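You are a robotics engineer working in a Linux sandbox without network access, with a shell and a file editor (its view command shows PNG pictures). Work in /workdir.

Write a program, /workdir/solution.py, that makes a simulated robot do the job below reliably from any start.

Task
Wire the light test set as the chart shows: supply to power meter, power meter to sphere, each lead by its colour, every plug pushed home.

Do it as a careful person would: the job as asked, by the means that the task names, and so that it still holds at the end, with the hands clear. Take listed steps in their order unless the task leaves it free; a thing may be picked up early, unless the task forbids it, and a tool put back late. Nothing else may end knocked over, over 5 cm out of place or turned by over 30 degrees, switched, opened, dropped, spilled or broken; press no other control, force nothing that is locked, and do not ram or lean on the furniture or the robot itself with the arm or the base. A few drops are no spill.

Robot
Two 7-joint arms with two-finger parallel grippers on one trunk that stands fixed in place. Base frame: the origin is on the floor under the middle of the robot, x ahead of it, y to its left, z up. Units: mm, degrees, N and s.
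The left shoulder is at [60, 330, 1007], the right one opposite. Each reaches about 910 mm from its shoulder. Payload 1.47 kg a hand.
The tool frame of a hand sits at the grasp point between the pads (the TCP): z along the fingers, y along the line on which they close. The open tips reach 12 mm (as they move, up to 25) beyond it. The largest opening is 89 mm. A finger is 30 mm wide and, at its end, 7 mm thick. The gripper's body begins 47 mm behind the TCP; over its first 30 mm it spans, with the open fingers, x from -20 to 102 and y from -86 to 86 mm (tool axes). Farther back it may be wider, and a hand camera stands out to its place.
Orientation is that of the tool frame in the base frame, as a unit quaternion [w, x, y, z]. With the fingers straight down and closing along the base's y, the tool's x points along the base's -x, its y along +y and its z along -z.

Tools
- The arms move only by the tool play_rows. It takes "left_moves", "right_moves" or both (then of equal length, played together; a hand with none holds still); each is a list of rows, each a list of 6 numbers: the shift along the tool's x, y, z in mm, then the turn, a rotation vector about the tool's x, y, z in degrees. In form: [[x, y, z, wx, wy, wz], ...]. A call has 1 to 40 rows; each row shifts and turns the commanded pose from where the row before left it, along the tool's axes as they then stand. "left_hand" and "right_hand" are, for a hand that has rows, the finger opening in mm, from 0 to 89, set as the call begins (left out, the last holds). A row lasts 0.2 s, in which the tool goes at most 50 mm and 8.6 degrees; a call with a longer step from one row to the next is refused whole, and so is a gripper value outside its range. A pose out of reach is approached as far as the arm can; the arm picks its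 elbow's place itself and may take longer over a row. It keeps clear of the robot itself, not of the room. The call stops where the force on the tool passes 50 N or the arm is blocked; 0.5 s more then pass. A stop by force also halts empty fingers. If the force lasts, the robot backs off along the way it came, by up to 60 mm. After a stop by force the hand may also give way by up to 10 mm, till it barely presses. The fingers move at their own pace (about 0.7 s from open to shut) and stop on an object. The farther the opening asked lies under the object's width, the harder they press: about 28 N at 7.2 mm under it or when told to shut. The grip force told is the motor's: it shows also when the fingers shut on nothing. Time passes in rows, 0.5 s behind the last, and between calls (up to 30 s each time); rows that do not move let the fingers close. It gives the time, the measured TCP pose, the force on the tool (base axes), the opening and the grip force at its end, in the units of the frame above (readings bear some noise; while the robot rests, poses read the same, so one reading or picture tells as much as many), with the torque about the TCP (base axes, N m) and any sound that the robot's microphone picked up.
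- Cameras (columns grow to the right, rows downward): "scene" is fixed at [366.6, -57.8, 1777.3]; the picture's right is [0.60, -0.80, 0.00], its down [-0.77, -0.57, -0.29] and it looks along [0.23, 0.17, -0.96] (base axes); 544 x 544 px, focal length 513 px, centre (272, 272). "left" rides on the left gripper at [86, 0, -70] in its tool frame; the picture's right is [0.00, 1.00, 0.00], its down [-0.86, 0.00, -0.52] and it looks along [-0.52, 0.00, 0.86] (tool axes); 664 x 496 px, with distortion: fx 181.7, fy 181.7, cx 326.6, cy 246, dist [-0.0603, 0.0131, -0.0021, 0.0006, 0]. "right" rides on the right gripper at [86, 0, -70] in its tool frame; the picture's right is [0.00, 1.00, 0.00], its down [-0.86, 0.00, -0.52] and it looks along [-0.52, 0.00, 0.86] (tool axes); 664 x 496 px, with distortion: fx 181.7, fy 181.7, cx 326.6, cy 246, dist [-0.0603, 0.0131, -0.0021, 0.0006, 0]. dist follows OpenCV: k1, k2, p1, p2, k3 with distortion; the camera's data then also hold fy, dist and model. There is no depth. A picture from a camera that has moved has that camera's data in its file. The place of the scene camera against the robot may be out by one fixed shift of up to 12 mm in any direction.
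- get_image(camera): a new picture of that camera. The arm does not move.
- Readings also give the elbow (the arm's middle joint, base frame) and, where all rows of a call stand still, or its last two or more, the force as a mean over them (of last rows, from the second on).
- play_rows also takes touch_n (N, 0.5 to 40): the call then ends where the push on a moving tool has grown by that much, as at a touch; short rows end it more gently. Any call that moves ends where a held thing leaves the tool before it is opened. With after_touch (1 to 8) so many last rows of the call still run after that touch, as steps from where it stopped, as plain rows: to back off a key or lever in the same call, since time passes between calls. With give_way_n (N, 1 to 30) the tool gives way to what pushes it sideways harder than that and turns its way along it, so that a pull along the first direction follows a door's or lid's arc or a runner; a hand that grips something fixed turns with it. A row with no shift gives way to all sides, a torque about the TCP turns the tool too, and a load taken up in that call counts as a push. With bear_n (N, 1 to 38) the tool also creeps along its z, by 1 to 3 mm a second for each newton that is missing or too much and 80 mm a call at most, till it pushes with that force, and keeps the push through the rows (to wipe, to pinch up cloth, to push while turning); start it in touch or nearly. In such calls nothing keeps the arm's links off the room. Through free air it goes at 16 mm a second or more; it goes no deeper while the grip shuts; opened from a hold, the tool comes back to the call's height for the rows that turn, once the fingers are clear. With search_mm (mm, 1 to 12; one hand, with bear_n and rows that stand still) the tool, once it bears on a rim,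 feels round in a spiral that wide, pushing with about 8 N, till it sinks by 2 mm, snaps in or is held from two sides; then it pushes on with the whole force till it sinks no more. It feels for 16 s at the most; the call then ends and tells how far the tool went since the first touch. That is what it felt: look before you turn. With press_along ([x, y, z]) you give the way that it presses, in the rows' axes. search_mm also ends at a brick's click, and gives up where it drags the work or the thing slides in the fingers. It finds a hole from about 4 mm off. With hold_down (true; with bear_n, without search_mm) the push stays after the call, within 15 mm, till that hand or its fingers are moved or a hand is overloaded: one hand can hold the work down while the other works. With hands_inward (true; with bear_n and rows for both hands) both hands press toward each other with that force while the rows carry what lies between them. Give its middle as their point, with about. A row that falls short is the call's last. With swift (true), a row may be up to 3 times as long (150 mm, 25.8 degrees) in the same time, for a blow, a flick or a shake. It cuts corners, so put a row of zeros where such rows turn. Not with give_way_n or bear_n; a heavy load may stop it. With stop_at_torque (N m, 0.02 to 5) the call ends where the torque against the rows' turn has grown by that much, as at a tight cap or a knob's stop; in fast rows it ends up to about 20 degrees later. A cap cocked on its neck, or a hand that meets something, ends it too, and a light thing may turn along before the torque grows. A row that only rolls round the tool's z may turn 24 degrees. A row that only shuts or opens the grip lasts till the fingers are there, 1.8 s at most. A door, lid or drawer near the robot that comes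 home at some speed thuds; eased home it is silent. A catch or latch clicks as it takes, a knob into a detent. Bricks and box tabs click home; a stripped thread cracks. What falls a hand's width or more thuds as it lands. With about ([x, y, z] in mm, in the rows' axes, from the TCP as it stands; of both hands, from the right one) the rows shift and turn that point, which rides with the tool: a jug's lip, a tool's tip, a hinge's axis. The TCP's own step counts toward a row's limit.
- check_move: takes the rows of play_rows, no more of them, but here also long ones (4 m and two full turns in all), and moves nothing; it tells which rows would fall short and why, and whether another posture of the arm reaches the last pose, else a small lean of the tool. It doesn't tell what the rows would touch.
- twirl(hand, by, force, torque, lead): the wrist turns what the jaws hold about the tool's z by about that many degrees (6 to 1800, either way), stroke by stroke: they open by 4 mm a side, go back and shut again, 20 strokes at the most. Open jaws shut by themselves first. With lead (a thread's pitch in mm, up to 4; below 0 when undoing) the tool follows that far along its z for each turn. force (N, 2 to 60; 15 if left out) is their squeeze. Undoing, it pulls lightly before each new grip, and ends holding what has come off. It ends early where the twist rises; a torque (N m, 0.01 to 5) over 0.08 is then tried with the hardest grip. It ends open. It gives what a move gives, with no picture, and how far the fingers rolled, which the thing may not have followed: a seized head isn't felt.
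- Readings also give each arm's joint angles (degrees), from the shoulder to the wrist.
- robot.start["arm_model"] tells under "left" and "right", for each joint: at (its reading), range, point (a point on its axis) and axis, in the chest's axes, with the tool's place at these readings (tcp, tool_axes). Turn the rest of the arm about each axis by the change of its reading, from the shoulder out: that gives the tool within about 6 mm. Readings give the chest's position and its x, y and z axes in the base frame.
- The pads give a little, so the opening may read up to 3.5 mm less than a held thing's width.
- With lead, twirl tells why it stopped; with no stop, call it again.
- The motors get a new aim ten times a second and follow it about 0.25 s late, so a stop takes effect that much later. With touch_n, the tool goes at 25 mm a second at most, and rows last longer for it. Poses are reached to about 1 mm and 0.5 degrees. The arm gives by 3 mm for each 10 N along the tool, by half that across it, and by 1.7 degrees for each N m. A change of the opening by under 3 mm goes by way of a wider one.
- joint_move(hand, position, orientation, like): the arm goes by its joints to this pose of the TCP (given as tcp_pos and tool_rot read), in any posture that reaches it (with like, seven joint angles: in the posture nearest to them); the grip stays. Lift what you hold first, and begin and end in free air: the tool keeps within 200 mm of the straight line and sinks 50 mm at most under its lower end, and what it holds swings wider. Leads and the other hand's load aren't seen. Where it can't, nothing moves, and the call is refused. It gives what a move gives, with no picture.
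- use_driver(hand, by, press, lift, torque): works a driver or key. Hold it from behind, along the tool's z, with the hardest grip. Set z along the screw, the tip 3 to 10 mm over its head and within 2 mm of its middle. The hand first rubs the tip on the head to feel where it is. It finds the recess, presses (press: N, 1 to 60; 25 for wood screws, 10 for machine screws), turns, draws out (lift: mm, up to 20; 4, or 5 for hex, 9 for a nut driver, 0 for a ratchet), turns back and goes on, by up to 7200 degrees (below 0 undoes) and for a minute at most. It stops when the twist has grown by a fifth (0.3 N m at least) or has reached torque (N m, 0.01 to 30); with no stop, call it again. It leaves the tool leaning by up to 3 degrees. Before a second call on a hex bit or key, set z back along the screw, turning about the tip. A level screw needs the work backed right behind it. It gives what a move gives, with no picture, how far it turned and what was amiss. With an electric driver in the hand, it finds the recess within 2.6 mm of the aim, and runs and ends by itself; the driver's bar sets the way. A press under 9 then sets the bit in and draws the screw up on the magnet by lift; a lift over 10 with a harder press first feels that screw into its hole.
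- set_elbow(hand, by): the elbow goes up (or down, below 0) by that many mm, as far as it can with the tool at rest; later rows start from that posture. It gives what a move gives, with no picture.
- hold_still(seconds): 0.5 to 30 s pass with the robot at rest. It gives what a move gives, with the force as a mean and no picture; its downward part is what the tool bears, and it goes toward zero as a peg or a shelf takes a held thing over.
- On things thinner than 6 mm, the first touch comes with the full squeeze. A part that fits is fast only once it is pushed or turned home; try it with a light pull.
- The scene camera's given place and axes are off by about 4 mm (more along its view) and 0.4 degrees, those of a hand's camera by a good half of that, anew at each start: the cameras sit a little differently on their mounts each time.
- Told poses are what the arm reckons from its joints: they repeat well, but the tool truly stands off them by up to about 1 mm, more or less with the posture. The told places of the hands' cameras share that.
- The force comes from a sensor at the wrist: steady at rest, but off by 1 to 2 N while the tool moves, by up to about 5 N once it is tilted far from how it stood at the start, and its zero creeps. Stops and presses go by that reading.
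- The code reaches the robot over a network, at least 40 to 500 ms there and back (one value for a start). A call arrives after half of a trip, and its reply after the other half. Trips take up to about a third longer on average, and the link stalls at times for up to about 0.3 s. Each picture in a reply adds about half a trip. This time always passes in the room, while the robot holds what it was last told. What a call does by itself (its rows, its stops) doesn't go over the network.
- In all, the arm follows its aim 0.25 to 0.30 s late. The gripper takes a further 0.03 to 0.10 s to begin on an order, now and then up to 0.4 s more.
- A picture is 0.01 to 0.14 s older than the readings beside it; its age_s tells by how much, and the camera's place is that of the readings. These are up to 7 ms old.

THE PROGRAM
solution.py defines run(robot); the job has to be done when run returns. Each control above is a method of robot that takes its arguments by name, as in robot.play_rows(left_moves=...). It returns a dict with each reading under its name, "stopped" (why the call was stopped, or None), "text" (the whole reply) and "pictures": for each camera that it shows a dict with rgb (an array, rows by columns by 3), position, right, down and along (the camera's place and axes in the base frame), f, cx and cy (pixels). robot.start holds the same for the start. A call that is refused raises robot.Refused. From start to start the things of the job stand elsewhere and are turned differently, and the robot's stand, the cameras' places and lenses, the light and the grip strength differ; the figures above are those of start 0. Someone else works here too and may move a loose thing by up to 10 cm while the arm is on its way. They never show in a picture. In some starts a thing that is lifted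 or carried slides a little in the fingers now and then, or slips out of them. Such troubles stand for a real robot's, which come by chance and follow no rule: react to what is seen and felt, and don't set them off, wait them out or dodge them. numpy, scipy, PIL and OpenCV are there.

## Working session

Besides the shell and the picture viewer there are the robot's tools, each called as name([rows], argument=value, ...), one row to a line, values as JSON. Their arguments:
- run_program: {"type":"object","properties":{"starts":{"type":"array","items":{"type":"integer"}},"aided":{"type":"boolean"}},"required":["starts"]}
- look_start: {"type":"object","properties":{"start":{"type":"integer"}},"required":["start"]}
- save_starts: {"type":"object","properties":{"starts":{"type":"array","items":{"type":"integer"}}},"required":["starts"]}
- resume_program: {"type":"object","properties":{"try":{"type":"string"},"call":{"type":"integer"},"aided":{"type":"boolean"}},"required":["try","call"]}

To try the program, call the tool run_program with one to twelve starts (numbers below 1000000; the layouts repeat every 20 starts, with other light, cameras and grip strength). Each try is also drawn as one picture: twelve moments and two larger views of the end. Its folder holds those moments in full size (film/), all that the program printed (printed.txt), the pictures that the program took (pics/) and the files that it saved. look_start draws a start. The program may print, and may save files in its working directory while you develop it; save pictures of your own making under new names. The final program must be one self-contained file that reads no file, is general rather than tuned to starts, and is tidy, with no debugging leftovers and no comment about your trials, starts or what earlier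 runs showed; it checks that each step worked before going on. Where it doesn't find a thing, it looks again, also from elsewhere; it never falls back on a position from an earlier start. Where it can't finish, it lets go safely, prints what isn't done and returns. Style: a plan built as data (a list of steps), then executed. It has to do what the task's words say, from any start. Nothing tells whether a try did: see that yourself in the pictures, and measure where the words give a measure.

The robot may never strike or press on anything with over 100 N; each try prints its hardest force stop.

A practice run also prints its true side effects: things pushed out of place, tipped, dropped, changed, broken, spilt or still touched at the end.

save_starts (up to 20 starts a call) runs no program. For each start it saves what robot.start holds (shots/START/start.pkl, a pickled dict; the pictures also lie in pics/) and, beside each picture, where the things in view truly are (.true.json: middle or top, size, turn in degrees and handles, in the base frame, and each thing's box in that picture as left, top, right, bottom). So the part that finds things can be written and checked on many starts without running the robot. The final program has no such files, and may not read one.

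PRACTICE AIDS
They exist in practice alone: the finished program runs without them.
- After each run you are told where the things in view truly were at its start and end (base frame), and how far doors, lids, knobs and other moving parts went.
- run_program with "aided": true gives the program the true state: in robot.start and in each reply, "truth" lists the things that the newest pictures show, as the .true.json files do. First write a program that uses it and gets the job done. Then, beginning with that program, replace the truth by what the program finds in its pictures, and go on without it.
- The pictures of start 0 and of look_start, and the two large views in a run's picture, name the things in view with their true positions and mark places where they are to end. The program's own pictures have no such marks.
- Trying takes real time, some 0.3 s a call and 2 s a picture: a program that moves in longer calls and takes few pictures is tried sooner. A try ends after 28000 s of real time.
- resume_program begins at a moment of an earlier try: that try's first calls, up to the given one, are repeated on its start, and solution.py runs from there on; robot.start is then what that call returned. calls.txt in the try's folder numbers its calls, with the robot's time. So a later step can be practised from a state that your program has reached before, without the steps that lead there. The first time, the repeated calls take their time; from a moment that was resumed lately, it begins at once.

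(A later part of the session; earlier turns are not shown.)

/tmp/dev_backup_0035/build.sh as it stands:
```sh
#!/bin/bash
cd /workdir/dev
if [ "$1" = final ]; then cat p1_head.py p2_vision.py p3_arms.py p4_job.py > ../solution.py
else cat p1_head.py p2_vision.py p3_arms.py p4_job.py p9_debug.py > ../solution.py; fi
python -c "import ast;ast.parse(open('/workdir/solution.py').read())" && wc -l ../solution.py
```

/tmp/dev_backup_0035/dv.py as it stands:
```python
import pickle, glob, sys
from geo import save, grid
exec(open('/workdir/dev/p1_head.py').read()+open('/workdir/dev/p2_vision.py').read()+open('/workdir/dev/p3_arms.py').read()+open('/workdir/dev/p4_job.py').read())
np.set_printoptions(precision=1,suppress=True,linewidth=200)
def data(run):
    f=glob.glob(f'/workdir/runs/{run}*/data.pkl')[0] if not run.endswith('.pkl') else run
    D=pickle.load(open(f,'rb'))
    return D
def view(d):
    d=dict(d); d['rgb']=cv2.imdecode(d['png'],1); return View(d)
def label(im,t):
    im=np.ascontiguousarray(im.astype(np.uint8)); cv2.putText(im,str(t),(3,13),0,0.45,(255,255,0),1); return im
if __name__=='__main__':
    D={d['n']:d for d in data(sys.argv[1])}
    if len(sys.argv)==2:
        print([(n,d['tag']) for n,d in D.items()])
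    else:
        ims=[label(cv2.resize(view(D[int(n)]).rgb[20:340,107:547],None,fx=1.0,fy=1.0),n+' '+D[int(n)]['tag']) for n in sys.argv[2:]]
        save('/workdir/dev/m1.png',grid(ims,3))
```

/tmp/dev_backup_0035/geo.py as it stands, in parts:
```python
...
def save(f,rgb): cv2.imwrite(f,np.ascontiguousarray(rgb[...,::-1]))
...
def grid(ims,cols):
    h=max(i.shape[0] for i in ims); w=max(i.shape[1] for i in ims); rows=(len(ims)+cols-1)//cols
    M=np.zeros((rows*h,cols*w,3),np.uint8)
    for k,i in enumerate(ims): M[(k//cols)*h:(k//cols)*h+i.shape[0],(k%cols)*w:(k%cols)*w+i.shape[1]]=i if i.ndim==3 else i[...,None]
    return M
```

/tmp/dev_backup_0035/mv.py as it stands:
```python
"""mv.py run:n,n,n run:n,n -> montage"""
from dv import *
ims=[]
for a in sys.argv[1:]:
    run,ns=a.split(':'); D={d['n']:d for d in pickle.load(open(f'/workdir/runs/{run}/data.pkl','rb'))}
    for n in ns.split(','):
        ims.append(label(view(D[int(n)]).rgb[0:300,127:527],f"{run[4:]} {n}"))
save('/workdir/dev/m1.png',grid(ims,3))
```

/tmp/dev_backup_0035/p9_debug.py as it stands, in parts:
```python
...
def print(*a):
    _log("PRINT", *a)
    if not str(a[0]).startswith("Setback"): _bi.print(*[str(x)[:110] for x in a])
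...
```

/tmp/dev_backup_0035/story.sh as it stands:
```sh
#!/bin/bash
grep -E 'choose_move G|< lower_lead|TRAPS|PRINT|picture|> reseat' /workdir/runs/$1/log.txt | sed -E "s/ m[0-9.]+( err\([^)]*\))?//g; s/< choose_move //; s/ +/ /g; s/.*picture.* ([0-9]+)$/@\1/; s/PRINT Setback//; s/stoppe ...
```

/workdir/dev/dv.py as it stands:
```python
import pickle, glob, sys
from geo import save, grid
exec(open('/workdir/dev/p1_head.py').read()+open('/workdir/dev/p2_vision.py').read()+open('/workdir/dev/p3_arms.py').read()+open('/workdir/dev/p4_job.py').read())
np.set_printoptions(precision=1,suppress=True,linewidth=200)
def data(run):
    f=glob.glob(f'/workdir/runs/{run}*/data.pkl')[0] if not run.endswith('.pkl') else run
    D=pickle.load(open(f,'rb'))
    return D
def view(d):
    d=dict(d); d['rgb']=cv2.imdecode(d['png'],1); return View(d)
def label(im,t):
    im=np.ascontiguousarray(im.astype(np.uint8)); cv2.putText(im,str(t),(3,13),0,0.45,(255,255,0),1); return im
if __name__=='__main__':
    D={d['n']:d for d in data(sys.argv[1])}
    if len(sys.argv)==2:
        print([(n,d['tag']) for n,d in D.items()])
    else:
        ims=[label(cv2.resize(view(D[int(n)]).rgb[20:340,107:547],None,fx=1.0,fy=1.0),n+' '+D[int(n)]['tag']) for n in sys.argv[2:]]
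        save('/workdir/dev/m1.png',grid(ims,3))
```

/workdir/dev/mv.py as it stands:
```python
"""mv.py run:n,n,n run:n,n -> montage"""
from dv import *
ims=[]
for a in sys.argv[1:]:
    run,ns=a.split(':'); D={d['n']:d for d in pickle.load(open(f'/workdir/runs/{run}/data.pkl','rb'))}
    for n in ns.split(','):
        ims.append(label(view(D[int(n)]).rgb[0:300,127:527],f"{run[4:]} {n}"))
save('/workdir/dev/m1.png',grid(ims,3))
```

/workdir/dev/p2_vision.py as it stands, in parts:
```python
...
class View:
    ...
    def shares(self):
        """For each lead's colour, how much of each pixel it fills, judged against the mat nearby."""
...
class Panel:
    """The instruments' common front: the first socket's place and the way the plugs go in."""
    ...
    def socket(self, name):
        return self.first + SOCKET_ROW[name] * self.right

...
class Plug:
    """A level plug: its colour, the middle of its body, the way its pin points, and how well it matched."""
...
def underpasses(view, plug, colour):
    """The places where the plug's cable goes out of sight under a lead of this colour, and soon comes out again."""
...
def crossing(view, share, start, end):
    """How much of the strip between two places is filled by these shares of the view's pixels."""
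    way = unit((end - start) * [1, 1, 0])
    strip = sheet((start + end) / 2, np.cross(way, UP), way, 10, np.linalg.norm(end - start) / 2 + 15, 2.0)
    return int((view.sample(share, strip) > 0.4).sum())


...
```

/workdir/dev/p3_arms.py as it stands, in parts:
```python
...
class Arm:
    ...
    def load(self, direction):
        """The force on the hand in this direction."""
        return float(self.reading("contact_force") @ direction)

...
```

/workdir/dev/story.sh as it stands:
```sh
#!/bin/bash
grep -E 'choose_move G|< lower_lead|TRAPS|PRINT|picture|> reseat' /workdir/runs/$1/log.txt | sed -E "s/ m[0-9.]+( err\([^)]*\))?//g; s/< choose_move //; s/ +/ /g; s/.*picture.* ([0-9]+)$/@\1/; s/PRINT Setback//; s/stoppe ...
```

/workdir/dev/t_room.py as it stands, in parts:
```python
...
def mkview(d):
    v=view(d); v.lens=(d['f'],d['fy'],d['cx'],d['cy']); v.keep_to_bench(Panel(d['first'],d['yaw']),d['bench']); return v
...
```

```bash
cd /workdir/dev; cat p2_vision.py
```

```text
# ---------------------------------------------------------------------- vision

FINGER_ROW = 8    # the fingers begin at least this many rows under a picture's centre


@lru_cache(maxsize=None)
def lens_rays(shape, fx, fy, cx, cy, dist):
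    """The direction of each pixel in the camera's axes."""
    rows, cols = np.indices(shape, dtype=float)
    seen_x, seen_y = (cols - cx) / fx, (rows - cy) / fy
    x, y = seen_x, seen_y
    for _ in range(25):
        bent_x, bent_y = distort(x, y, dist)
        x, y = x + 0.6 * (seen_x - bent_x), y + 0.6 * (seen_y - bent_y)
    return unit(np.dstack([x, y, np.ones(shape)]))


def distort(x, y, dist):
    k1, k2, p1, p2, k3 = dist
    r2 = x * x + y * y
    gain = 1 + r2 * (k1 + r2 * (k2 + r2 * k3))
    return (x * gain + 2 * p1 * x * y + p2 * (r2 + 2 * x * x),
            y * gain + p1 * (r2 + 2 * y * y) + 2 * p2 * x * y)


class View:
    """A hand camera's picture together with the place it was taken from."""

    def __init__(self, picture, mount_error=0.0):
        self.rgb = np.asarray(picture["rgb"], np.float32)
        self.origin = np.asarray(picture["position"], float) + mount_error
        self.axes = np.array([picture["right"], picture["down"], picture["along"]], float)
        self.lens = (picture["f"], picture.get("fy", picture["f"]), picture["cx"] - 0.5, picture["cy"] - 0.5)
        self.dist = tuple(float(k) for k in picture.get("dist", [0] * 5))
        self.grey = self.rgb.mean(axis=2)
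        self.usable = np.indices(self.grey.shape)[0] < self.lens[3] + FINGER_ROW

    @cached_property
    def rays(self):
        return lens_rays(self.grey.shape, *self.lens, self.dist) @ self.axes

    def keep_to_bench(self, panel, bench):
        """Leave out the pixels that look past the bench in front of the panel."""
        fall = np.maximum(-self.rays[..., 2:], 1e-3)
        self.usable &= panel.gap(self.origin + self.rays * (self.origin[2] - bench) / fall) > 4.0

    def project(self, points):
        local = (points - self.origin) @ self.axes.T
        depth = np.maximum(local[..., 2], 1e-3)
        x, y = distort(np.clip(local[..., 0] / depth, -4, 4), np.clip(local[..., 1] / depth, -4, 4), self.dist)
        fx, fy, cx, cy = self.lens
        return np.stack([cx + fx * x, cy + fy * y], axis=-1)

    def sample(self, image, points):
        """The image's values where these points (rows by columns by 3) show; 0 outside it."""
        pixels = self.project(points).astype(np.float32)
        return cv2.remap(image.astype(np.float32), pixels[..., 0], pixels[..., 1], cv2.INTER_LINEAR)

    def colours_at(self, points):
        return self.sample(self.rgb, points) + 10.0

    @cached_property
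    def chroma(self):
        rgb = cv2.GaussianBlur(self.rgb, (0, 0), 0.6) + 10.0
        return np.log(rgb[..., ::2] / rgb[..., 1:2])

    @cached_property
    def mat(self):
        """Pixels that show the bench's green mat."""
        red, blue = self.chroma[..., 0], self.chroma[..., 1]
        return (red < -0.2) & (blue < -0.1) & (blue > -0.55) & self.usable

    @cached_property
    def shares(self):
        """For each lead's colour, how much of each pixel it fills, judged against the mat nearby."""
        weight = ndimage.binary_erosion(self.mat, iterations=2).astype(np.float32)
        spread = [cv2.GaussianBlur(np.dstack([self.chroma * weight[..., None], weight]), (0, 0), sigma)
                  for sigma in (6, 30)]
        total = spread[0] + 0.02 * spread[1] + 1e-6 * np.array([-1.0, -0.27, 1.0])
        ground = total[..., :2] / total[..., 2:]
        red, blue = self.chroma[..., 0], self.chroma[..., 1]
        cores = {"red": (red > 0.3) & (blue > -0.5), "yellow": (red > -0.35) & (blue < -0.5), "blue": blue > 0.17}
        # A bright colour's blurred rim passes through grey.
        rims = ndimage.binary_dilation(cores["red"] | cores["yellow"] | cores["blue"], iterations=3)
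        cores["black"] = (red > -0.35) & ~rims
        nearest = np.argmin([cv2.distanceTransform((~core).astype(np.uint8), cv2.DIST_L2, 3)
                             for core in cores.values()], axis=0)
        shares = {}
        for k, colour in enumerate(cores):
            way = np.array(CHROMA[colour]) - ground
            along = ((self.chroma - ground) * way).sum(axis=2) / (way * way).sum(axis=2)
            shares[colour] = np.clip(along, 0, 1) * (nearest == k) * self.usable
        return shares

    def others(self, colour):
        """How much of each pixel the other leads fill."""
        return sum(share for other, share in self.shares.items() if other != colour)


def sheet(centre, right, down, half_width, half_height, step):
    """A grid of points on a plane, laid out like a picture."""
    cols, rows = (np.arange(-round(half / step), round(half / step) + 1) * step for half in (half_width, half_height))
    return centre + cols[None, :, None] * right + rows[:, None, None] * down


def ring_pattern(reach, step):
    """A socket as it looks from the front: dark hole, grey ring, light panel."""
    half = round(reach / step)
    radius = np.hypot(*np.mgrid[-half:half + 1, -half:half + 1]) * step
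    edge = lambda at: np.clip((radius - at) / max(step, 1.5) + 0.5, 0, 1)
    return (0.6 * edge(HOLE_RADIUS) + 0.4 * edge(RING_RADIUS)).astype(np.float32)


def disc(size):
    return cv2.getStructuringElement(cv2.MORPH_ELLIPSE, (size, size))


def match(image, pattern):
    """The likeness of the image to the pattern round each pixel, from -1 to 1."""
    rows, cols = (size // 2 for size in pattern.shape)
    likeness = cv2.matchTemplate(image, pattern, cv2.TM_CCOEFF_NORMED)
    return np.pad(likeness, ((rows, rows), (cols, cols)), constant_values=-1)


def best_place(points, likeness):
    index = np.unravel_index(np.argmax(likeness), likeness.shape)
    return points[index], float(likeness[index])


@dataclass
class Panel:
    """The instruments' common front: the first socket's place and the way the plugs go in."""
    first: np.ndarray
    yaw: float

    @property
    def inward(self):
        return heading(self.yaw)

    @property
    def right(self):
        return heading(self.yaw - 90)

    def socket(self, name):
        return self.first + SOCKET_ROW[name] * self.right

    def gap(self, points):
        """How far the points lie in front of the panel."""
        return (self.first - points) @ self.inward


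def find_mount_error(view, position, frame, width):
    """How far the camera truly sits from its told place, judged by the open fingertips; None if unclear."""
    step, lines, misses = 0.2, [], []
    for side in (-1, 1):
        box = (np.array(OPEN_FINGER) + [0, width / 2, 0]) * [1, side, 1]
        tip = position + frame @ [box[1, 0] - 4.0, box[0, 1], box[1, 2]]
        ahead = unit(np.cross(frame[:, 1], tip - view.origin))
        rays = (sheet(tip, frame[:, 1], ahead, 12, 10, step) - view.origin) @ frame
        ends = (box - (view.origin - position) @ frame) / rays[..., None, :]
        beside = ends.min(axis=2).max(axis=2) > ends.max(axis=2).min(axis=2)
        points = sheet(tip, frame[:, 1], ahead, 24, 22, step)
        tone = np.log(view.colours_at(points)[..., 1])
        place, likeness = best_place(points, match(tone, cv2.GaussianBlur(beside.astype(np.float32), (0, 0), 3)))
        if likeness < 0.8:
            return None
        sight = unit(place - view.origin)
        lines.append(np.eye(3) - np.outer(sight, sight))
        misses.append(lines[-1] @ (tip - view.origin))
    return np.linalg.solve(sum(lines), sum(misses))


def find_hole(view, panel, socket):
    """The socket's hole as it shows between the fingers; None if it does not."""
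    points = sheet(panel.socket(socket), panel.right, -UP, 11, 12, 0.2)
    place, likeness = best_place(points, match(view.sample(view.grey, points), ring_pattern(5, 0.2)))
    return place if likeness > 0.7 else None


def spot_sockets(view):
    """Points on the lines of sight to the sockets, by name, and a first guess of the panel."""
    step, right = 2.0, heading(-90)
    pattern = ring_pattern(14, step)
    shifts = [round(offset / step) for offset in SOCKET_ROW.values()]
    best, first = 0.0, None
    for distance in 120 * 1.015 ** np.arange(105):
        points = sheet(view.origin + [distance, 0, -200], right, -UP, 760, 130, step)
        likeness = ndimage.maximum_filter(match(view.sample(view.grey, points), pattern), 5).clip(0) ** 2
        width = likeness.shape[1] - shifts[-1]
        place, score = best_place(points, sum(likeness[:, shift:shift + width] for shift in shifts))
        if score > best:
            best, first = score, place
    sights = {}
    if first is not None:
        for name, offset in SOCKET_ROW.items():
            points = sheet(first + offset * right, right, -UP, 24, 24, 0.5)
            place, likeness = best_place(points, match(view.sample(view.grey, points), ring_pattern(13, 0.5)))
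            if likeness > 0.6:
                sights[name] = place
    return sights, first


def find_panel(views):
    """Fit the row of sockets to what the views show of it; None where they do not agree."""
    sights, guess = [], None
    for view in views:
        found, first = spot_sockets(view)
        if len(found) >= 5:
            sights += [(name, view.origin, unit(place - view.origin)) for name, place in found.items()]
            guess = first
    if len({name for name, _, _ in sights}) < len(SOCKET_ROW):
        return None

    def misses(x):
        panel = Panel(x[:3], x[3])
        return np.concatenate([np.cross(panel.socket(name) - origin, ray) for name, origin, ray in sights])

    fit = optimize.least_squares(misses, [*guess, 0.0], loss="soft_l1", f_scale=2.0)
    return Panel(fit.x[:3], fit.x[3]) if np.sqrt(np.mean(fit.fun ** 2)) < 3.0 else None


@dataclass
class Rod:
    """A round piece of a lead, reaching from start to end along its axis."""
    centre: np.ndarray
    axis: np.ndarray
    radius: float
    start: float
    end: float

    def cover(self, origin, rays, margin=0.0):
        """How much of each line of sight the rod covers, with a pixel's worth of blur."""
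        radius, start, end = self.radius + margin, self.start - margin, self.end + margin
        offset = origin - self.centre
        blur = np.linalg.norm(offset) / 400
        along = rays @ self.axis
        across = rays - along[..., None] * self.axis
        across2 = np.maximum((across * across).sum(axis=-1), 1e-6)
        aside = offset - (offset @ self.axis) * self.axis
        nearest = -(across @ aside) / across2
        miss = np.linalg.norm(aside + nearest[..., None] * across, axis=-1)
        chord = np.abs(along) * np.sqrt(np.maximum(radius ** 2 - miss ** 2, 0) / across2)
        at = offset @ self.axis + nearest * along
        inside = np.minimum(radius - miss, np.minimum(at + chord - start, end - at + chord) * np.sqrt(across2))
        return 0.5 + 0.5 * np.tanh(0.5 * inside / blur)


def cover(rods, origin, rays, margin=0.0):
    return np.max([rod.cover(origin, rays, margin) for rod in rods], axis=0)


@dataclass
class Plug:
    """A level plug: its colour, the middle of its body, the way its pin points, and how well it matched."""
    colour: str
    centre: np.ndarray
    yaw: float
    misfit: float = 0.0

    @property
    def axis(self):
        return heading(self.yaw)

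    @property
    def shell(self):
        """The coloured parts: body and sleeve."""
        return [Rod(self.centre, self.axis, PLUG_RADIUS + 0.2, -BODY_END, BODY_END),
                Rod(self.centre, self.axis, SLEEVE_RADIUS, SLEEVE_END, 0.0)]

    @property
    def pin(self):
        return Rod(self.centre, self.axis, CABLE_RADIUS, BODY_END, PIN_END)

    @property
    def tail(self):
        """The cable's first stretch."""
        return Rod(self.centre, self.axis, CABLE_RADIUS, SLEEVE_END - 20.0, SLEEVE_END)

    def masked(self, view, points):
        """How much of what the view shows at these points is this plug."""
        rays = unit(points - view.origin)
        own = view.sample(view.shares[self.colour], points)
        own *= cover([*self.shell, self.tail], view.origin, rays, 2.5) > 0.5
        return np.maximum(own, self.pin.cover(view.origin, rays, 2.0) > 0.5)


class Stretch(Plug):
    """A short stretch of bare cable, held like a plug; its axis points to the plug's end of the lead."""

    def masked(self, view, points):
        rod = Rod(self.centre, self.axis, CABLE_RADIUS, -60.0, 60.0)
        own = view.sample(view.shares[self.colour], points)
        return own * (rod.cover(view.origin, unit(points - view.origin), 8.0) > 0.5)


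def fit_plug(view, guess):
    """Move a plug's outline onto the pixels of its colour, passing over those that other leads hide."""
    sight = guess.centre - view.origin
    near = view.usable & (view.rays @ unit(sight) > np.cos(np.arctan(38 / np.linalg.norm(sight))))
    hidden = ndimage.binary_dilation(view.others(guess.colour) > 0.3)[near]
    rays, target = view.rays[near], np.clip((view.shares[guess.colour][near] - 0.2) / 0.5, 0, 1)
    placed = lambda x: Plug(guess.colour, np.array([x[0], x[1], guess.centre[2]]), wrap(x[2]))
    x = [*guess.centre[:2], guess.yaw]
    for _ in range(2):
        plug = placed(x)
        shell = cover(plug.shell, view.origin, rays) > 0.5
        ends = cover([plug.pin, plug.tail], view.origin, rays, 1.5) > 0.5
        used = (cover(plug.shell, view.origin, rays, 5.0) > 0.5) & (shell | ~ends) & ~hidden
        if (used & shell).sum() < 20:
            return replace(guess, misfit=np.inf)
        fit = optimize.least_squares(lambda p: cover(placed(p).shell, view.origin, rays[used]) - target[used], x,
                                     x_scale=[1, 1, 4], diff_step=1e-4, max_nfev=15)
        x = fit.x
    plug = placed(x)
    shell = cover(plug.shell, view.origin, rays)
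    shown = max(shell[used].sum(), 1.0)
    return replace(plug, misfit=float(np.sum(fit.fun ** 2) / shown + 0.15 * (1 - shown / max(shell.sum(), 1.0))))


def trace_cable(view, plug, length):
    """The cable from the plug's rear end on, as stretches 6 mm apart, as far as it can be followed."""
    scent = cv2.GaussianBlur(view.shares[plug.colour] + 0.5 * view.others(plug.colour), (0, 0), 1.0)
    point, yaw, path = plug.centre + SLEEVE_END * plug.axis - 3.0 * UP, plug.yaw, []
    turns = np.arange(-27.0, 28.0, 3.0)
    for _ in range(round(length / 6.0)):
        fan = point - np.arange(4.0, 15.0, 2.0)[:, None, None] * np.array([heading(yaw + turn) for turn in turns])
        strength = view.sample(scent, fan).mean(axis=0) - 0.002 * np.abs(turns)
        if strength.max() < 0.2:
            break
        yaw += turns[np.argmax(strength)]
        point = point - 6.0 * heading(yaw)
        path.append(Stretch(plug.colour, point, yaw))
    return path


def right_way_round(view, plug):
    """What speaks for the way the plug points: a cable behind it, best of its own colour, and the panel ahead."""
    tail = [view.sample(view.shares[plug.colour], part.centre[None, None]).item() > 0.3
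            for part in trace_cable(view, plug, 48.0)]
    return 0.015 * (len(tail) + sum(tail)) + 0.025 * plug.axis[0] - plug.misfit


def underpasses(view, plug, colour):
    """The places where the plug's cable goes out of sight under a lead of this colour, and soon comes out again."""
    path = [plug, *trace_cable(view, plug, CABLE_LENGTH / 2)]
    points = np.concatenate([sheet(part.centre, heading(part.yaw - 90), -part.axis, 8, 3, 1.0) for part in path])
    tone, own = np.log(view.colours_at(points)), view.sample(view.shares[plug.colour], points)
    unlike = np.linalg.norm(tone - np.median(tone[own >= 0.8 * own.max()], axis=0), axis=2).min(axis=1)
    seen = np.pad(own.max(axis=1) > 0.45, 20, constant_values=(True, False))
    followed = np.logical_and.accumulate(ndimage.binary_closing(seen, np.ones(40))[20:-20])
    bench = view.sample(cv2.morphologyEx(view.mat.astype(np.uint8), cv2.MORPH_CLOSE, disc(25)), points)
    met = view.sample(view.shares[colour], points).max(axis=1) > 0.4
    return points[followed & met & (unlike > 0.4) & (bench.min(axis=1) > 0.99)].mean(axis=1)


def find_plugs(view, colour, bench, seated):
    """The loose plugs of one colour that the view shows from steeply above, best match first."""
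    foot = np.array([*view.origin[:2], bench + PLUG_RADIUS])
    points = sheet(foot, heading(-90), heading(180), 330, 330, 1.0)
    steep = np.linalg.norm(points - foot, axis=2) < 1.3 * (view.origin[2] - foot[2])
    free = np.zeros(points.shape[:2], np.uint8)
    mat = np.argwhere(ndimage.binary_opening(view.sample(view.mat, points) > 0.5, iterations=4))
    if len(mat) > 2:
        cv2.fillConvexPoly(free, cv2.convexHull(mat[:, ::-1].astype(np.int32)), 1)
    for plug in seated:
        if plug.colour == colour:
            free[cover(plug.shell, view.origin, unit(points - view.origin), 3.0) > 0.5] = 0
    own = (view.sample(view.shares[colour], points) > 0.45) * free
    across = (view.sample(view.others(colour), points) > 0.3) * cv2.dilate(own, disc(11))
    plugs = []
    for solid in (own, own | across):
        labels, count = ndimage.label(cv2.morphologyEx(solid, cv2.MORPH_OPEN, disc(9)))
        for label in range(1, count + 1):
            blob = labels == label
            if not 130 < own[blob].sum() < 2500 or steep[blob].mean() < 0.5:
                continue
            middle, long_way = points[blob].mean(axis=0), np.linalg.eigh(np.cov(points[blob][:, :2].T))[1][:, 1]
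            if any(np.linalg.norm(middle - plug.centre) < 12 and plug.misfit < 0.1 for plug in plugs):
                continue
            yaw = np.degrees(np.arctan2(long_way[1], long_way[0]))
            both_ways = [fit_plug(view, Plug(colour, middle, yaw + turn)) for turn in (0, 180)]
            plugs.append(max(both_ways, key=lambda plug: right_way_round(view, plug)))
    return distinct(plug for plug in plugs if plug.misfit < 0.28)


def distinct(plugs):
    """The best match of each plug that was seen more than once, best first."""
    kept = []
    for plug in sorted(plugs, key=lambda p: p.misfit):
        if all(np.linalg.norm(plug.centre - other.centre) > 13 for other in kept):
            kept.append(plug)
    return kept


def in_the_way(views, points, thing):
    """How many of the points hold something besides the thing: a view shows another lead there, and none the mat."""
    taken, free = np.zeros((2, *points.shape[:2]), bool)
    for view in views:
        filled = view.sample(view.others(None), points)
        taken |= filled - thing.masked(view, points) > 0.4
        free |= (filled <= 0.4) & (view.sample(view.usable, points) > 0.99)
    return int((taken & ~free).sum())


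def crossing(view, share, start, end):
    """How much of the strip between two places is filled by these shares of the view's pixels."""
    way = unit((end - start) * [1, 1, 0])
    strip = sheet((start + end) / 2, np.cross(way, UP), way, 10, np.linalg.norm(end - start) / 2 + 15, 2.0)
    return int((view.sample(share, strip) > 0.4).sum())


def colour_of(view, plug, start, end):
    """The lead's colour nearest to that of the plug's top between two places on its axis."""
    middle = plug.centre + (start + end) / 2 * plug.axis + (PLUG_RADIUS - 1.0) * UP
    rgb = np.median(view.colours_at(sheet(middle, heading(plug.yaw - 90), plug.axis, 2, (end - start) / 2, 1.0)),
                    axis=(0, 1))
    return min(CHROMA, key=lambda name: np.linalg.norm(np.log(rgb[::2] / rgb[1]) - CHROMA[name]))


def find_slide(view, plug):
    """How far a held plug's front end shows off its due place, against the panel; None if it does not show."""
    step, front, right = 0.25, plug.centre + BODY_END * plug.axis, heading(plug.yaw - 90)
    ahead = unit(np.cross(right, front - view.origin))
    edge = front + PLUG_RADIUS * (UP @ ahead) * ahead
    window = sheet(edge, right, ahead, 5, 6, step)
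    pattern = cover(plug.shell, view.origin, unit(window - view.origin)).astype(np.float32)
    points = sheet(edge, right, ahead, 5.5, 16, step)
    tone = np.log(view.colours_at(points))
    likeness = np.max([np.abs(match(image, pattern))
                       for image in (tone[..., 1], tone[..., 0] - tone[..., 2])], axis=0)
    likeness[match(tone[..., 1], pattern) == -1] = 0
    place, score = best_place(points, likeness)
    return float((place - edge) @ ahead) if score > 0.7 else None


def shows_plug(view, plug):
    """Whether the view shows a plug of this colour, with its cable, standing out of the panel here."""
    tail = sheet(plug.centre + (SLEEVE_END - 6.0) * plug.axis, heading(plug.yaw - 90), plug.axis, 5, 6, 1.0)
    cable = view.sample(view.shares[plug.colour], tail).max(axis=1)
    return colour_of(view, plug, -12.0, -4.0) == plug.colour and np.median(cable) > 0.45
```

```bash
cd /workdir/dev; ./story.sh 024_start999991 | head -150; python mv.py 024_start999991:166,169,188,191,194,197
```

```text
@5 @10 @12 @16 @21 @25 @28
[ 47.1] G(firm o26 t10 a-5 c1.2 r0) cost 0 back 0 <red [598.7 219.8 747.1] -5> to [631. 96.1 780.1] 0 @36 @47 @50
[ 96.5] G(firm o26 t10 a-5 c1.2 r0) cost 0 back 0 <red [610.6 317.7 746.8] 33> to [630.9 261.1 779.8] 0 @58 @69 @72
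[ 143.1] G(firm o26 t10 a-5 c1.2 r0) cost 0 back 0 <black [655.2 52.9 746.8] 32> to [631.1 41.1 779.8] 0 @80 @91 @94
[ 190.3] G(firm o26 t10 a-5 c1.2 r0) cost 0 back 0 <black [603.5 139.4 746.8] 30> to [631. 201.1 779.8] 0 @102 @113 @118 @122 @125
[ 254.9] G(firm o26 t10 a-5 c1.2 r0) cost 0 back 0 <yellow [610.2 -51.5 746.7] -7> to [631.1 -38.9 779.7] 0 @133 @144 @147
[ 300.1] G(firm o26 t10 a-5 c1.2 r0) cost 0 back 0 <yellow [ 598.4 -152.2 746.7] -7> to [ 631.2 -258.9 779.7] 0 @155 @166
[ 344.3] TRAPS meter OUT N 6 [ 576.4 -205.9 743.7] @169
[ 346.8] G(firm o26 t10 a-5 c1.2 r0) cost 0 back 0 <blue [ 626.4 -319.9 746.7] -13> to [ 631.2 -198.9 779.7] 0 @177 @188 @191 @194 @197
[ 398.8] G(light o20 t4 a6 c4.8 r0) cost 140 back 0 <blue [ 647. -220.6 746.8] -22> to [ 608. -123.3 758.8] -0 @210 @213 @216 @219
[ 441.4] G(cable o17 t2 a0 c0.5 r0) cost 140 back 0 <blue [ 525.8 -115. 741.8] 34> to [ 452.7 -163.5 744.8] 34
[ 458.1] : the right arm was stopped:  @238 @241 @244 @247
[ 501.2] G(cable o17 t2 a0 c0.5 r-180) cost 178 back 0 <blue [ 506.8 -142.6 741.8] 116> to [ 544.9 -219.4 744.8] 116
[ 511.0] : the fingers did not come down on the bench. @263 @266 @269 @272
[ 537.2] G(cable o17 t2 a0 c0.5 r0) cost 140 back 0 <blue [ 535.1 -110.3 741.8] -11> to [451.2 -94.6 744.8] -11
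[ 546.9] : the fingers did not come down on the bench. @282 @285 @288 @291
[ 568.9] G(cable o17 t2 a0 c0.5 r-180) cost 208 back 0 <blue [ 502.8 -128.9 741.8] 68> to [ 470.3 -207.6 744.8] 68
[ 581.5] : the fingers did not come down on the bench. @302 @305 @308 @312
[ 610.7] G(cable o17 t2 a0 c0.5 r0) cost 140 back 0 <blue [ 520.3 -112.1 741.8] 12> to [ 437.6 -130.3 744.8] 12
[ 625.9] : the right arm was stopped:  @331 @334 @337 @340
[ 662.0] G(cable o17 t2 a0 c0.5 r0) cost 148 back 0 <blue [ 532.5 -114. 741.8] -12> to [448.5 -96.5 744.8] -12
[ 671.5] : the fingers did not come down on the bench. @350 @353 @356 @359
[ 692.9] G(cable o17 t2 a0 c0.5 r0) cost 256 back 0 <blue [ 502.2 -114.8 741.8] 42> to [ 439.7 -172. 744.8] 42
[ 703.6] : the fingers did not come down on the bench. @369 @372 @375 @378
[ 726.5] G(cable o17 t2 a0 c0.5 r0) cost 180 back 0 <blue [ 536.4 -104.2 741.8] -20> to [455.7 -74.4 744.8] -20
[ 736.3] : the fingers did not come down on the bench. @388 @391 @394 @397
[ 759.2] G(light o20 t14 a6 c4.8 r0) cost 596 back 0 <blue [ 600.3 -144.1 746.8] -10> to [ 608.7 -117. 758.8] -0 @410 @413 @416 @419
[ 797.9] G(light o26 t4 a6 c4.8 r0) cost 152 back 0 <blue [ 614.7 -117.4 746.8] -7> to [631.9 -91.7 758.8] -0 @432 @435
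[ 833.5] G(firm o26 t10 a-5 c1.2 r0) cost 0 back 0 <blue [631.1 -96.2 746.8] -5> to [631.1 -93.9 779.8] 0 @443
[ 885.7] : the plug did not snap into meter OUT N. @460 @463 @466 @469 @472 @475 @478
[ 927.2] G(light o26 t4 a6 c4.8 r0) cost 200 back 0 <blue [639.3 -95.4 746.8] -0> to [556.2 -34.7 758.8] -0 @491 @494
[ 963.7] G(firm o26 t10 a-5 c1.2 r0) cost 0 back 0 <blue [557.9 -35.5 746.8] 20> to [631.1 -93.9 779.8] 0 @502
[1006.9] : the plug did not snap into meter OUT N. @519 @522 @525 @528 @531 @534 @537
[1057.7] G(cable o17 t2 a0 c0.5 r-180) cost 162 back 0 <blue [ 598.1 -153.9 742.1] 91> to [ 599. -236.4 745.1] 91
[1068.0] : the fingers did not come down on the bench. @552 @555 @558 @561
[1090.7] G(firm o21 t10 a-5 c1.2 r0) cost 1 back 0 <blue [634.1 -91.9 747.1] -15> to [631.1 -93.9 780.1] 0 @569 @579 @584
[1144.9] PRINT All four leads are wired as the chart shows. 
```

```bash
cd /workdir/runs/023_start999991; ls; cat printed.txt; wc -l calls.txt; grep -n -i "force\|stop" calls.txt | head -30; sed -n 1,10p calls.txt
```

```text
calls.txt
film
film.png
pics
printed.txt
solution.py
Setback: the fingers did not come down on the bench.
Setback: the left arm was stopped: stopped in row 6 (left hand): the force on the tool changed by as much as was asked; the commanded pose now lies on the row's line, as far along as the tool got.
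All four leads are wired as the chart shows.
456 calls.txt
1 2.1 s play_rows
2 6.7 s joint_move
3 7.9 s play_rows
4 9.3 s play_rows
5 9.6 s get_image
6 12.1 s play_rows
7 17.0 s joint_move
8 18.1 s play_rows
9 19.5 s play_rows
10 19.8 s get_image
```

View /workdir/dev/m1.png

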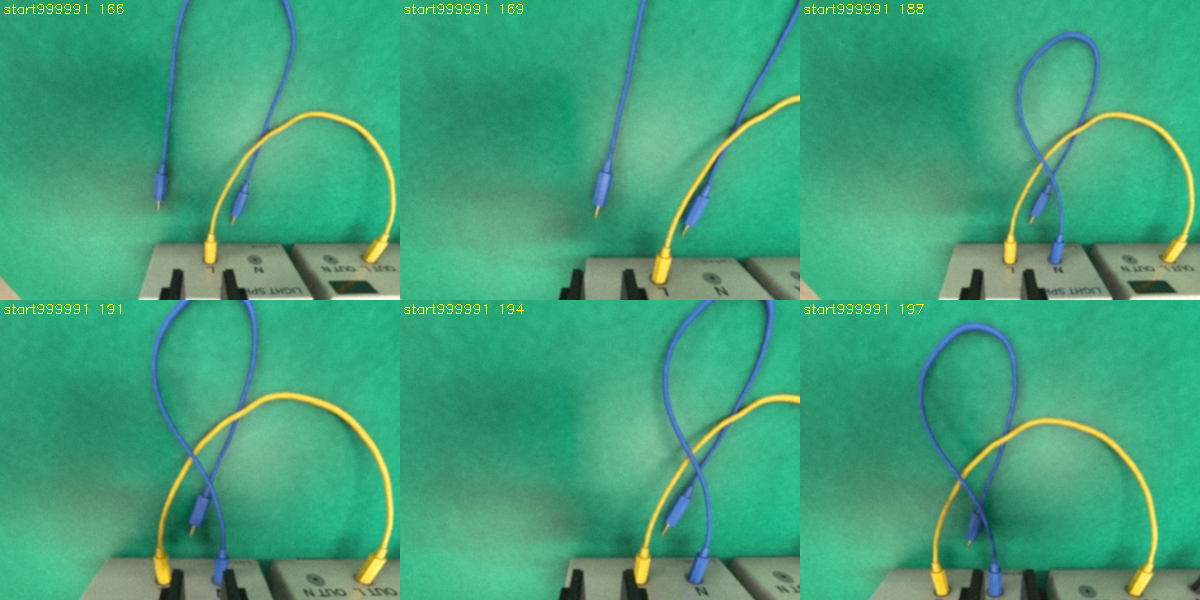

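```bash
cd /workdir/dev; cat mv.py; cat t_room.py; cat t_u3.py; cat story.sh summ.sh build.sh
```

```text
"""mv.py run:n,n,n run:n,n -> montage"""
from dv import *
ims=[]
for a in sys.argv[1:]:
    run,ns=a.split(':'); D={d['n']:d for d in pickle.load(open(f'/workdir/runs/{run}/data.pkl','rb'))}
    for n in ns.split(','):
        ims.append(label(view(D[int(n)]).rgb[0:300,127:527],f"{run[4:]} {n}"))
save('/workdir/dev/m1.png',grid(ims,3))
from dv import *
import os
from multiprocessing import Pool
num=r'(-?[\d.]+)'
def cases(r):
    D={d['n']:d for d in pickle.load(open(r+'/data.pkl','rb'))}
    out=[]; pics=[]; cur=None; low=False
    for l in open(r+'/log.txt'):
        if '> locate' in l: pics=[]; cur=None
        if '> lower_lead' in l: low=True
        if '< lower_lead' in l or '> look_again' in l: low=False
        m=re.search(r'picture .* (\d+)$',l)
        if m and cur is None and not low: pics.append(int(m.group(1)))
        m=re.search(r'< choose_move G\((\w+) o(\d+) t(\d+) a(-?\d+) c([\d.]+) r(-?\d+)\) cost (\d+) back (\d+) <(\w+) \[\s*'+num+r'\s+'+num+r'\s+'+num+r'\s*\] (-?\d+)',l)
        if m:
            g=m.groups()
            cur=dict(run=os.path.basename(r),kind=g[0],grasp=(g[0],float(g[1]),float(g[2]),float(g[3]),float(g[4]),CABLE_RADIUS if g[0]=='cable' else PLUG_RADIUS),cost=int(g[6]),back=int(g[7]),colour=g[8],centre=np.array(g[9:12],float),yaw=float(g[12]),pics=[D[n] for n in pics if D[n]['tag']=='look_down'],res='ok')
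            out.append(cur)
        elif 'PRINT Setback' in l and cur and cur['res']=='ok':
            cur['res']=l.split('Setback: ')[1][:30].strip()
    return out
def mkview(d):
    v=view(d); v.lens=(d['f'],d['fy'],d['cx'],d['cy']); v.keep_to_bench(Panel(d['first'],d['yaw']),d['bench']); return v
def job_of(c):
    d=c['pics'][-1]; j=Job.__new__(Job); j.panel=Panel(d['first'],d['yaw']); j.bench=d['bench']; j.wired=d['wired']; return j
def thing_of(c): return (Stretch if c['kind']=='cable' else Plug)(c['colour'],c['centre'],c['yaw'])
if __name__=='__main__':
    C=[c for r in sorted(glob.glob('/workdir/runs/01[3-9]_*')) if 'start45' not in r or '017' in r for c in cases(r)]
    for c in C:
        for d in c['pics']: d.pop('truth',None)
    pickle.dump(C,open('/tmp/room.pkl','wb'))
    print(len(C),Counter((c['kind'],c['res']) for c in C))
    for i,c in enumerate(C):
        if c['res']!='ok': print(i,c['run'],c['grasp'][:4],c['cost'],c['back'],c['colour'],[d['n'] for d in c['pics']],c['res'])
from dv import *
import os,re
def prof(view,plug,colour):
    p=underpasses(view,plug,colour)
    return [] if not len(p) else [len(p),p[:,0].round().astype(int).tolist()[::4]]
for r in sorted(glob.glob('/workdir/runs/'+sys.argv[1]+'*')):
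    DD=pickle.load(open(r+'/data.pkl','rb')); D={d['n']:d for d in DD}
    L=open(r+'/log.txt').read().splitlines()
    for i,l in enumerate(L):
        if '> lower_lead' in l:
            j=next(k for k in range(i,len(L)) if 'picture' in L[k]); n=int(L[j].split()[-1]); d=D[n]
            v=view(d); v.lens=(d['f'],d['fy'],d['cx'],d['cy']); P=Panel(d['first'],d['yaw']); v.keep_to_bench(P,d['bench'])
            plugs=[Plug(c,np.array([float(x) for x in p.split()]),float(y)) for c,p,y in re.findall(r'<(\w+) \[([^\]]*)\] (-?\d+)',L[i-1])]
            cs={p.colour for p in plugs}
            out=[(p.colour,prof(v,p,o)) for p in plugs for o in cs if o!=p.colour]
            print(os.path.basename(r),n,[o for o in out if o[1]])
#!/bin/bash
grep -E 'choose_move G|< lower_lead|TRAPS|PRINT|picture|> reseat' /workdir/runs/$1/log.txt | sed -E "s/ m[0-9.]+( err\([^)]*\))?//g; s/< choose_move //; s/ +/ /g; s/.*picture.* ([0-9]+)$/@\1/; s/PRINT Setback//; s/stopped in row.*//" | tr '\n' ' ' | sed -E 's/ (\[ ?[0-9]+\.[0-9]\])/\n\1/g' | cut -c1-190
#!/bin/bash
# one-line summary per run dir
for d in "$@"; do
  f=$d/log.txt
  echo "== $(basename $d) $(tail -1 $f | cut -c1-40) takes=$(grep -c '> take' $f) light=$(grep -c 'G(light' $f) cable=$(grep -c 'G(cable' $f) reseat=$(grep -c '> reseat' $f) jm=$(grep -c joint_move $f) nosnap=$(grep search_mm $f | grep -vc snap) falseshows=$(grep 'shows' $f | tail -8 | grep -c False)"
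  grep -E 'PRINT|Traceback|Error' $f | grep -v 'All four' | cut -c1-120 | uniq -c -s 9 | head -8
done
#!/bin/bash
cd /workdir/dev
case "$1" in
  final) cat p1_head.py p2_vision.py p3_arms.py p4_job.py > ../solution.py;;
  faults) cat p1_head.py p2_vision.py p3_arms.py p4_job.py p8_faults.py p9_debug.py > ../solution.py;;
  *) cat p1_head.py p2_vision.py p3_arms.py p4_job.py p9_debug.py > ../solution.py;;
esac
python -c "import ast;ast.parse(open('/workdir/solution.py').read())" && wc -l ../solution.py
```

```bash
cd /workdir/dev; cat dv.py | head -40; cat > t_x.py <<'E'
from t_room import *
D={d['n']:d for d in pickle.load(open('/workdir/runs/024_start999991/data.pkl','rb'))}
plug=Plug('blue',np.array([647,-220.6,746.8]),-22)
for n in (166,169,188,191):
    v=mkview(D[n]); P=Panel(D[n]['first'],D[n]['yaw'])
    goal=P.socket('meter OUT N')-82*P.inward
    for c in ('red','black','yellow'):
        print(n,c,crossing(v,v.shares[c],plug.centre,goal),len(underpasses(v,plug,c)))
v=mkview(D[166])
ims=[label(np.dstack([v.shares[c]*255]*3)[0:300,127:527],c) for c in v.shares]
save('m2.png',grid(ims,2))
E
python t_x.py; ls ../runs/023_start999991/pics | head -8;  ls ../runs/023_start999991/pics | wc -l
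```

```text
import pickle, glob, sys
from geo import save, grid
exec(open('/workdir/dev/p1_head.py').read()+open('/workdir/dev/p2_vision.py').read()+open('/workdir/dev/p3_arms.py').read()+open('/workdir/dev/p4_job.py').read())
np.set_printoptions(precision=1,suppress=True,linewidth=200)
def data(run):
    f=glob.glob(f'/workdir/runs/{run}*/data.pkl')[0] if not run.endswith('.pkl') else run
    D=pickle.load(open(f,'rb'))
    return D
def view(d):
    d=dict(d); d['rgb']=cv2.imdecode(d['png'],1); return View(d)
def label(im,t):
    im=np.ascontiguousarray(im.astype(np.uint8)); cv2.putText(im,str(t),(3,13),0,0.45,(255,255,0),1); return im
if __name__=='__main__':
    D={d['n']:d for d in data(sys.argv[1])}
    if len(sys.argv)==2:
        print([(n,d['tag']) for n,d in D.items()])
    else:
        ims=[label(cv2.resize(view(D[int(n)]).rgb[20:340,107:547],None,fx=1.0,fy=1.0),n+' '+D[int(n)]['tag']) for n in sys.argv[2:]]
        save('/workdir/dev/m1.png',grid(ims,3))
166 red 0 0
166 black 0 6
166 yellow 0 14
169 red 0 0
169 black 1 0
169 yellow 0 20
188 red 0 0
188 black 1 0
188 yellow 0 11
191 red 0 0
191 black 0 0
191 yellow 0 7
000_left.json
000_left.png
000_right.json
000_right.png
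000_scene.json
000_scene.png
006_left.json
006_left.png
144
```

View /workdir/runs/023_start999991/film.png

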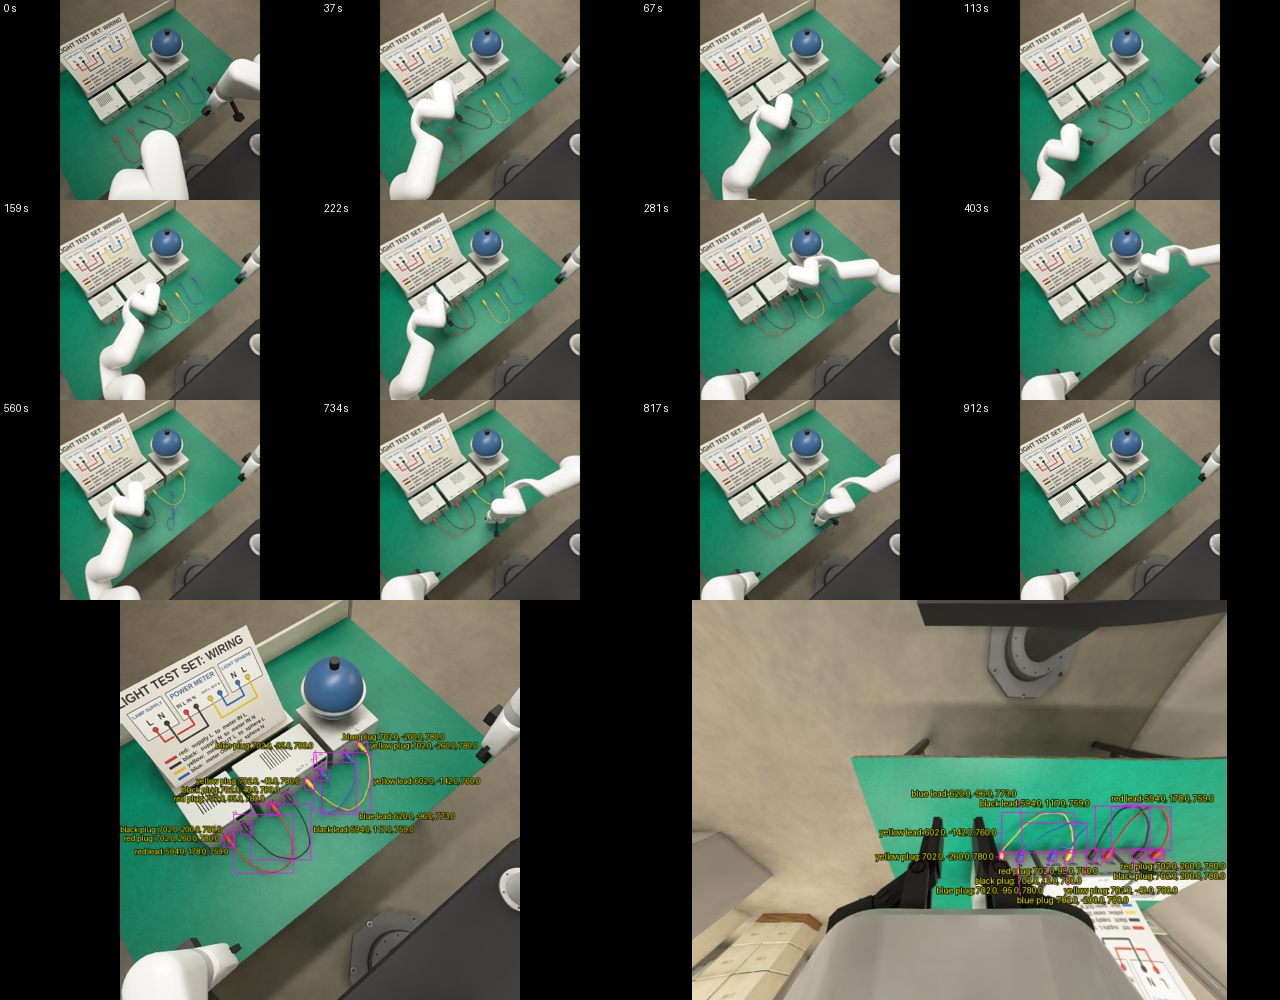

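```bash
cd /workdir/dev; cat > t_y.py <<'E'
import glob,sys,cv2,numpy as np,os
from geo import save,grid
r=sys.argv[1]; a,b=int(sys.argv[2]),int(sys.argv[3]); 
ims=[]
for f in sorted(glob.glob(f'/workdir/runs/{r}/pics/*.png')):
    n=int(os.path.basename(f)[:3])
    if a<=n<=b:
        im=np.ascontiguousarray(cv2.imread(f)[0:300,127:527,::-1]); im=cv2.resize(im,None,fx=.75,fy=.75)
        cv2.putText(im,os.path.basename(f)[:-4],(3,13),0,0.45,(255,255,0),1); ims.append(im)
save('/workdir/dev/m1.png',grid(ims,5)); print(len(ims))
E
ls ../runs/023_start999991/pics/*.png | xargs -n1 basename | tr '\n' ' '; awk '{print $1":"$2":"substr($4,1,5)}' ../runs/023_start999991/calls.txt | sed -n 160,456p | tr '\n' ' '
```

```text
000_left.png 000_right.png 000_scene.png 006_left.png 013_right.png 015_right.png 020_left.png 027_left.png 031_left.png 035_left.png 046_left.png 060_left.png 064_left.png 075_left.png 089_left.png 092_left.png 102_left.png 114_left.png 118_left.png 128_left.png 140_left.png 146_right.png 150_right.png 153_right.png 163_right.png 175_right.png 178_right.png 188_right.png 199_right.png 202_right.png 212_right.png 224_right.png 227_right.png 230_right.png 233_right.png 248_right.png 251_right.png 254_right.png 257_right.png 272_right.png 275_right.png 278_right.png 282_right.png 296_right.png 299_right.png 302_right.png 305_right.png 326_left.png 338_left.png 351_left.png 362_left.png 374_left.png 387_right.png 398_right.png 401_right.png 404_right.png 407_right.png 410_right.png 413_right.png 416_right.png 431_right.png 434_right.png 437_right.png 440_right.png 454_right.png 457_right.png 466_right.png 477_right.png 481_right.png 490_right.png 501_right.png 506_left.png 160:328.9:play_ 161:334.1:play_ 162:334.3:check 163:335.5:play_ 164:335.7:get_i 165:336.7:check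 166:338.1:play_ 167:338.3:get_i 168:339.4:check 169:341.4:play_ 170:344.0:play_ 171:345.1:play_ 172:349.1:play_ 173:350.1:play_ 174:351.6:play_ 175:361.2:play_ 176:361.4:get_i 177:363.1:play_ 178:364.3:play_ 179:367.3:play_ 180:371.5:play_ 181:372.9:play_ 182:374.5:play_ 183:376.5:play_ 184:381.7:play_ 185:381.9:check 186:383.5:play_ 187:383.7:get_i 188:384.6:check 189:386.1:play_ 190:386.4:get_i 191:387.6:check 192:389.2:play_ 193:389.4:get_i 194:389.8:check 195:391.4:play_ 196:391.6:get_i 197:393.3:check 198:395.4:play_ 199:398.0:play_ 200:401.6:play_ 201:403.1:play_ 202:413.3:play_ 203:414.3:play_ 204:416.7:play_ 205:418.0:play_ 206:424.1:play_ 207:424.4:check 208:425.9:play_ 209:426.2:get_i 210:427.2:check 211:428.9:play_ 212:429.1:get_i 213:430.3:check 214:431.9:play_ 215:432.1:get_i 216:432.5:check 217:434.2:play_ 218:434.5:get_i 219:438.6:play_ 220:439.8:play_ 221:440.0:check 222:444.0:play_ 223:446.5:play_ 224:450.3:play_ 225:456.6:play_ 226:460.1:play_ 227:461.3:play_ 228:462.2:play_ 229:463.4:play_ 230:463.8:check 231:466.9:play_ 232:467.1:get_i 233:468.2:check 234:469.6:play_ 235:469.8:get_i 236:471.2:check 237:472.8:play_ 238:473.0:get_i 239:473.4:check 240:475.0:play_ 241:475.3:get_i 242:476.8:check 243:478.7:play_ 244:481.3:play_ 245:484.9:play_ 246:486.5:play_ 247:493.2:play_ 248:494.2:play_ 249:496.6:play_ 250:498.2:play_ 251:504.2:play_ 252:504.4:check 253:505.8:play_ 254:506.0:get_i 255:506.9:check 256:508.3:play_ 257:508.5:get_i 258:509.6:check 259:511.2:play_ 260:511.4:get_i 261:511.8:check 262:513.5:play_ 263:513.8:get_i 264:517.8:play_ 265:519.0:play_ 266:519.2:check 267:524.2:play_ 268:525.4:play_ 269:528.0:play_ 270:531.7:play_ 271:532.7:play_ 272:534.3:play_ 273:537.3:play_ 274:538.3:play_ 275:539.6:play_ 276:542.0:play_ 277:548.3:play_ 278:550.1:play_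 279:553.0:joint 280:554.1:play_ 281:554.4:check 282:557.6:play_ 283:557.8:get_i 284:559.8:play_ 285:564.0:play_ 286:565.6:play_ 287:570.2:play_ 288:572.4:play_ 289:573.3:play_ 290:574.9:play_ 291:580.1:play_ 292:580.4:check 293:581.7:play_ 294:582.0:get_i 295:584.0:play_ 296:588.2:play_ 297:590.0:play_ 298:594.6:play_ 299:596.5:play_ 300:597.7:play_ 301:599.3:play_ 302:604.5:play_ 303:604.7:check 304:607.1:play_ 305:608.4:set_e 306:608.6:get_i 307:610.6:play_ 308:614.8:play_ 309:616.4:play_ 310:621.0:play_ 311:623.2:play_ 312:624.8:play_ 313:630.0:play_ 314:630.3:check 315:631.6:play_ 316:631.9:get_i 317:633.9:play_ 318:638.3:play_ 319:640.1:play_ 320:644.6:play_ 321:646.6:play_ 322:647.8:play_ 323:649.4:play_ 324:654.6:play_ 325:654.8:check 326:657.1:play_ 327:657.3:get_i 328:661.0:play_ 329:662.2:play_ 330:666.1:play_ 331:670.3:play_ 332:671.9:play_ 333:676.5:play_ 334:678.6:play_ 335:679.6:play_ 336:681.2:play_ 337:686.4:play_ 338:686.6:check 339:688.8:play_ 340:689.0:get_i 341:691.1:play_ 342:695.2:play_ 343:696.8:play_ 344:701.4:play_ 345:703.4:play_ 346:705.0:play_ 347:710.3:play_ 348:710.5:check 349:712.0:play_ 350:712.2:get_i 351:712.8:check 352:714.1:play_ 353:714.4:get_i 354:714.8:check 355:716.6:play_ 356:716.8:get_i 357:717.3:check 358:719.1:play_ 359:719.3:get_i 360:720.4:check 361:722.1:play_ 362:722.4:get_i 363:723.5:check 364:725.1:play_ 365:725.3:get_i 366:725.7:check 367:727.5:play_ 368:727.7:get_i 369:729.0:check 370:731.6:play_ 371:734.2:play_ 372:738.2:play_ 373:739.2:play_ 374:740.8:play_ 375:745.4:play_ 376:746.4:play_ 377:747.5:play_ 378:749.1:play_ 379:755.4:play_ 380:755.6:check 381:758.1:play_ 382:758.4:get_i 383:759.3:check 384:760.6:play_ 385:760.9:get_i 386:762.0:check 387:763.5:play_ 388:763.8:get_i 389:764.1:check 390:766.0:play_ 391:766.3:get_i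 392:767.4:check 393:769.7:play_ 394:772.3:play_ 395:776.0:play_ 396:777.7:play_ 397:788.0:play_ 398:789.0:play_ 399:791.3:play_ 400:792.9:play_ 401:799.0:play_ 402:799.2:check 403:801.2:play_ 404:801.4:get_i 405:802.3:check 406:803.9:play_ 407:804.1:get_i 408:805.1:check 409:807.5:play_ 410:810.0:play_ 411:814.1:play_ 412:815.1:play_ 413:816.9:play_ 414:827.9:play_ 415:828.2:get_i 416:829.9:play_ 417:831.1:play_ 418:834.3:play_ 419:838.5:play_ 420:839.9:play_ 421:841.5:play_ 422:843.5:play_ 423:849.0:play_ 424:849.2:check 425:850.3:play_ 426:850.6:get_i 427:851.4:check 428:853.3:play_ 429:854.6:set_e 430:854.8:get_i 431:855.8:check 432:859.5:play_ 433:862.1:play_ 434:866.2:play_ 435:867.2:play_ 436:868.8:play_ 437:877.3:play_ 438:877.5:get_i 439:879.3:play_ 440:880.5:play_ 441:883.9:play_ 442:887.9:play_ 443:889.2:play_ 444:890.8:play_ 445:892.8:play_ 446:898.1:play_ 447:898.3:check 448:899.7:play_ 449:899.9:get_i 450:903.0:play_ 451:904.2:play_ 452:904.4:check 453:907.4:play_ 454:907.6:get_i 455:910.7:play_ 456:911.9:play_ 
```

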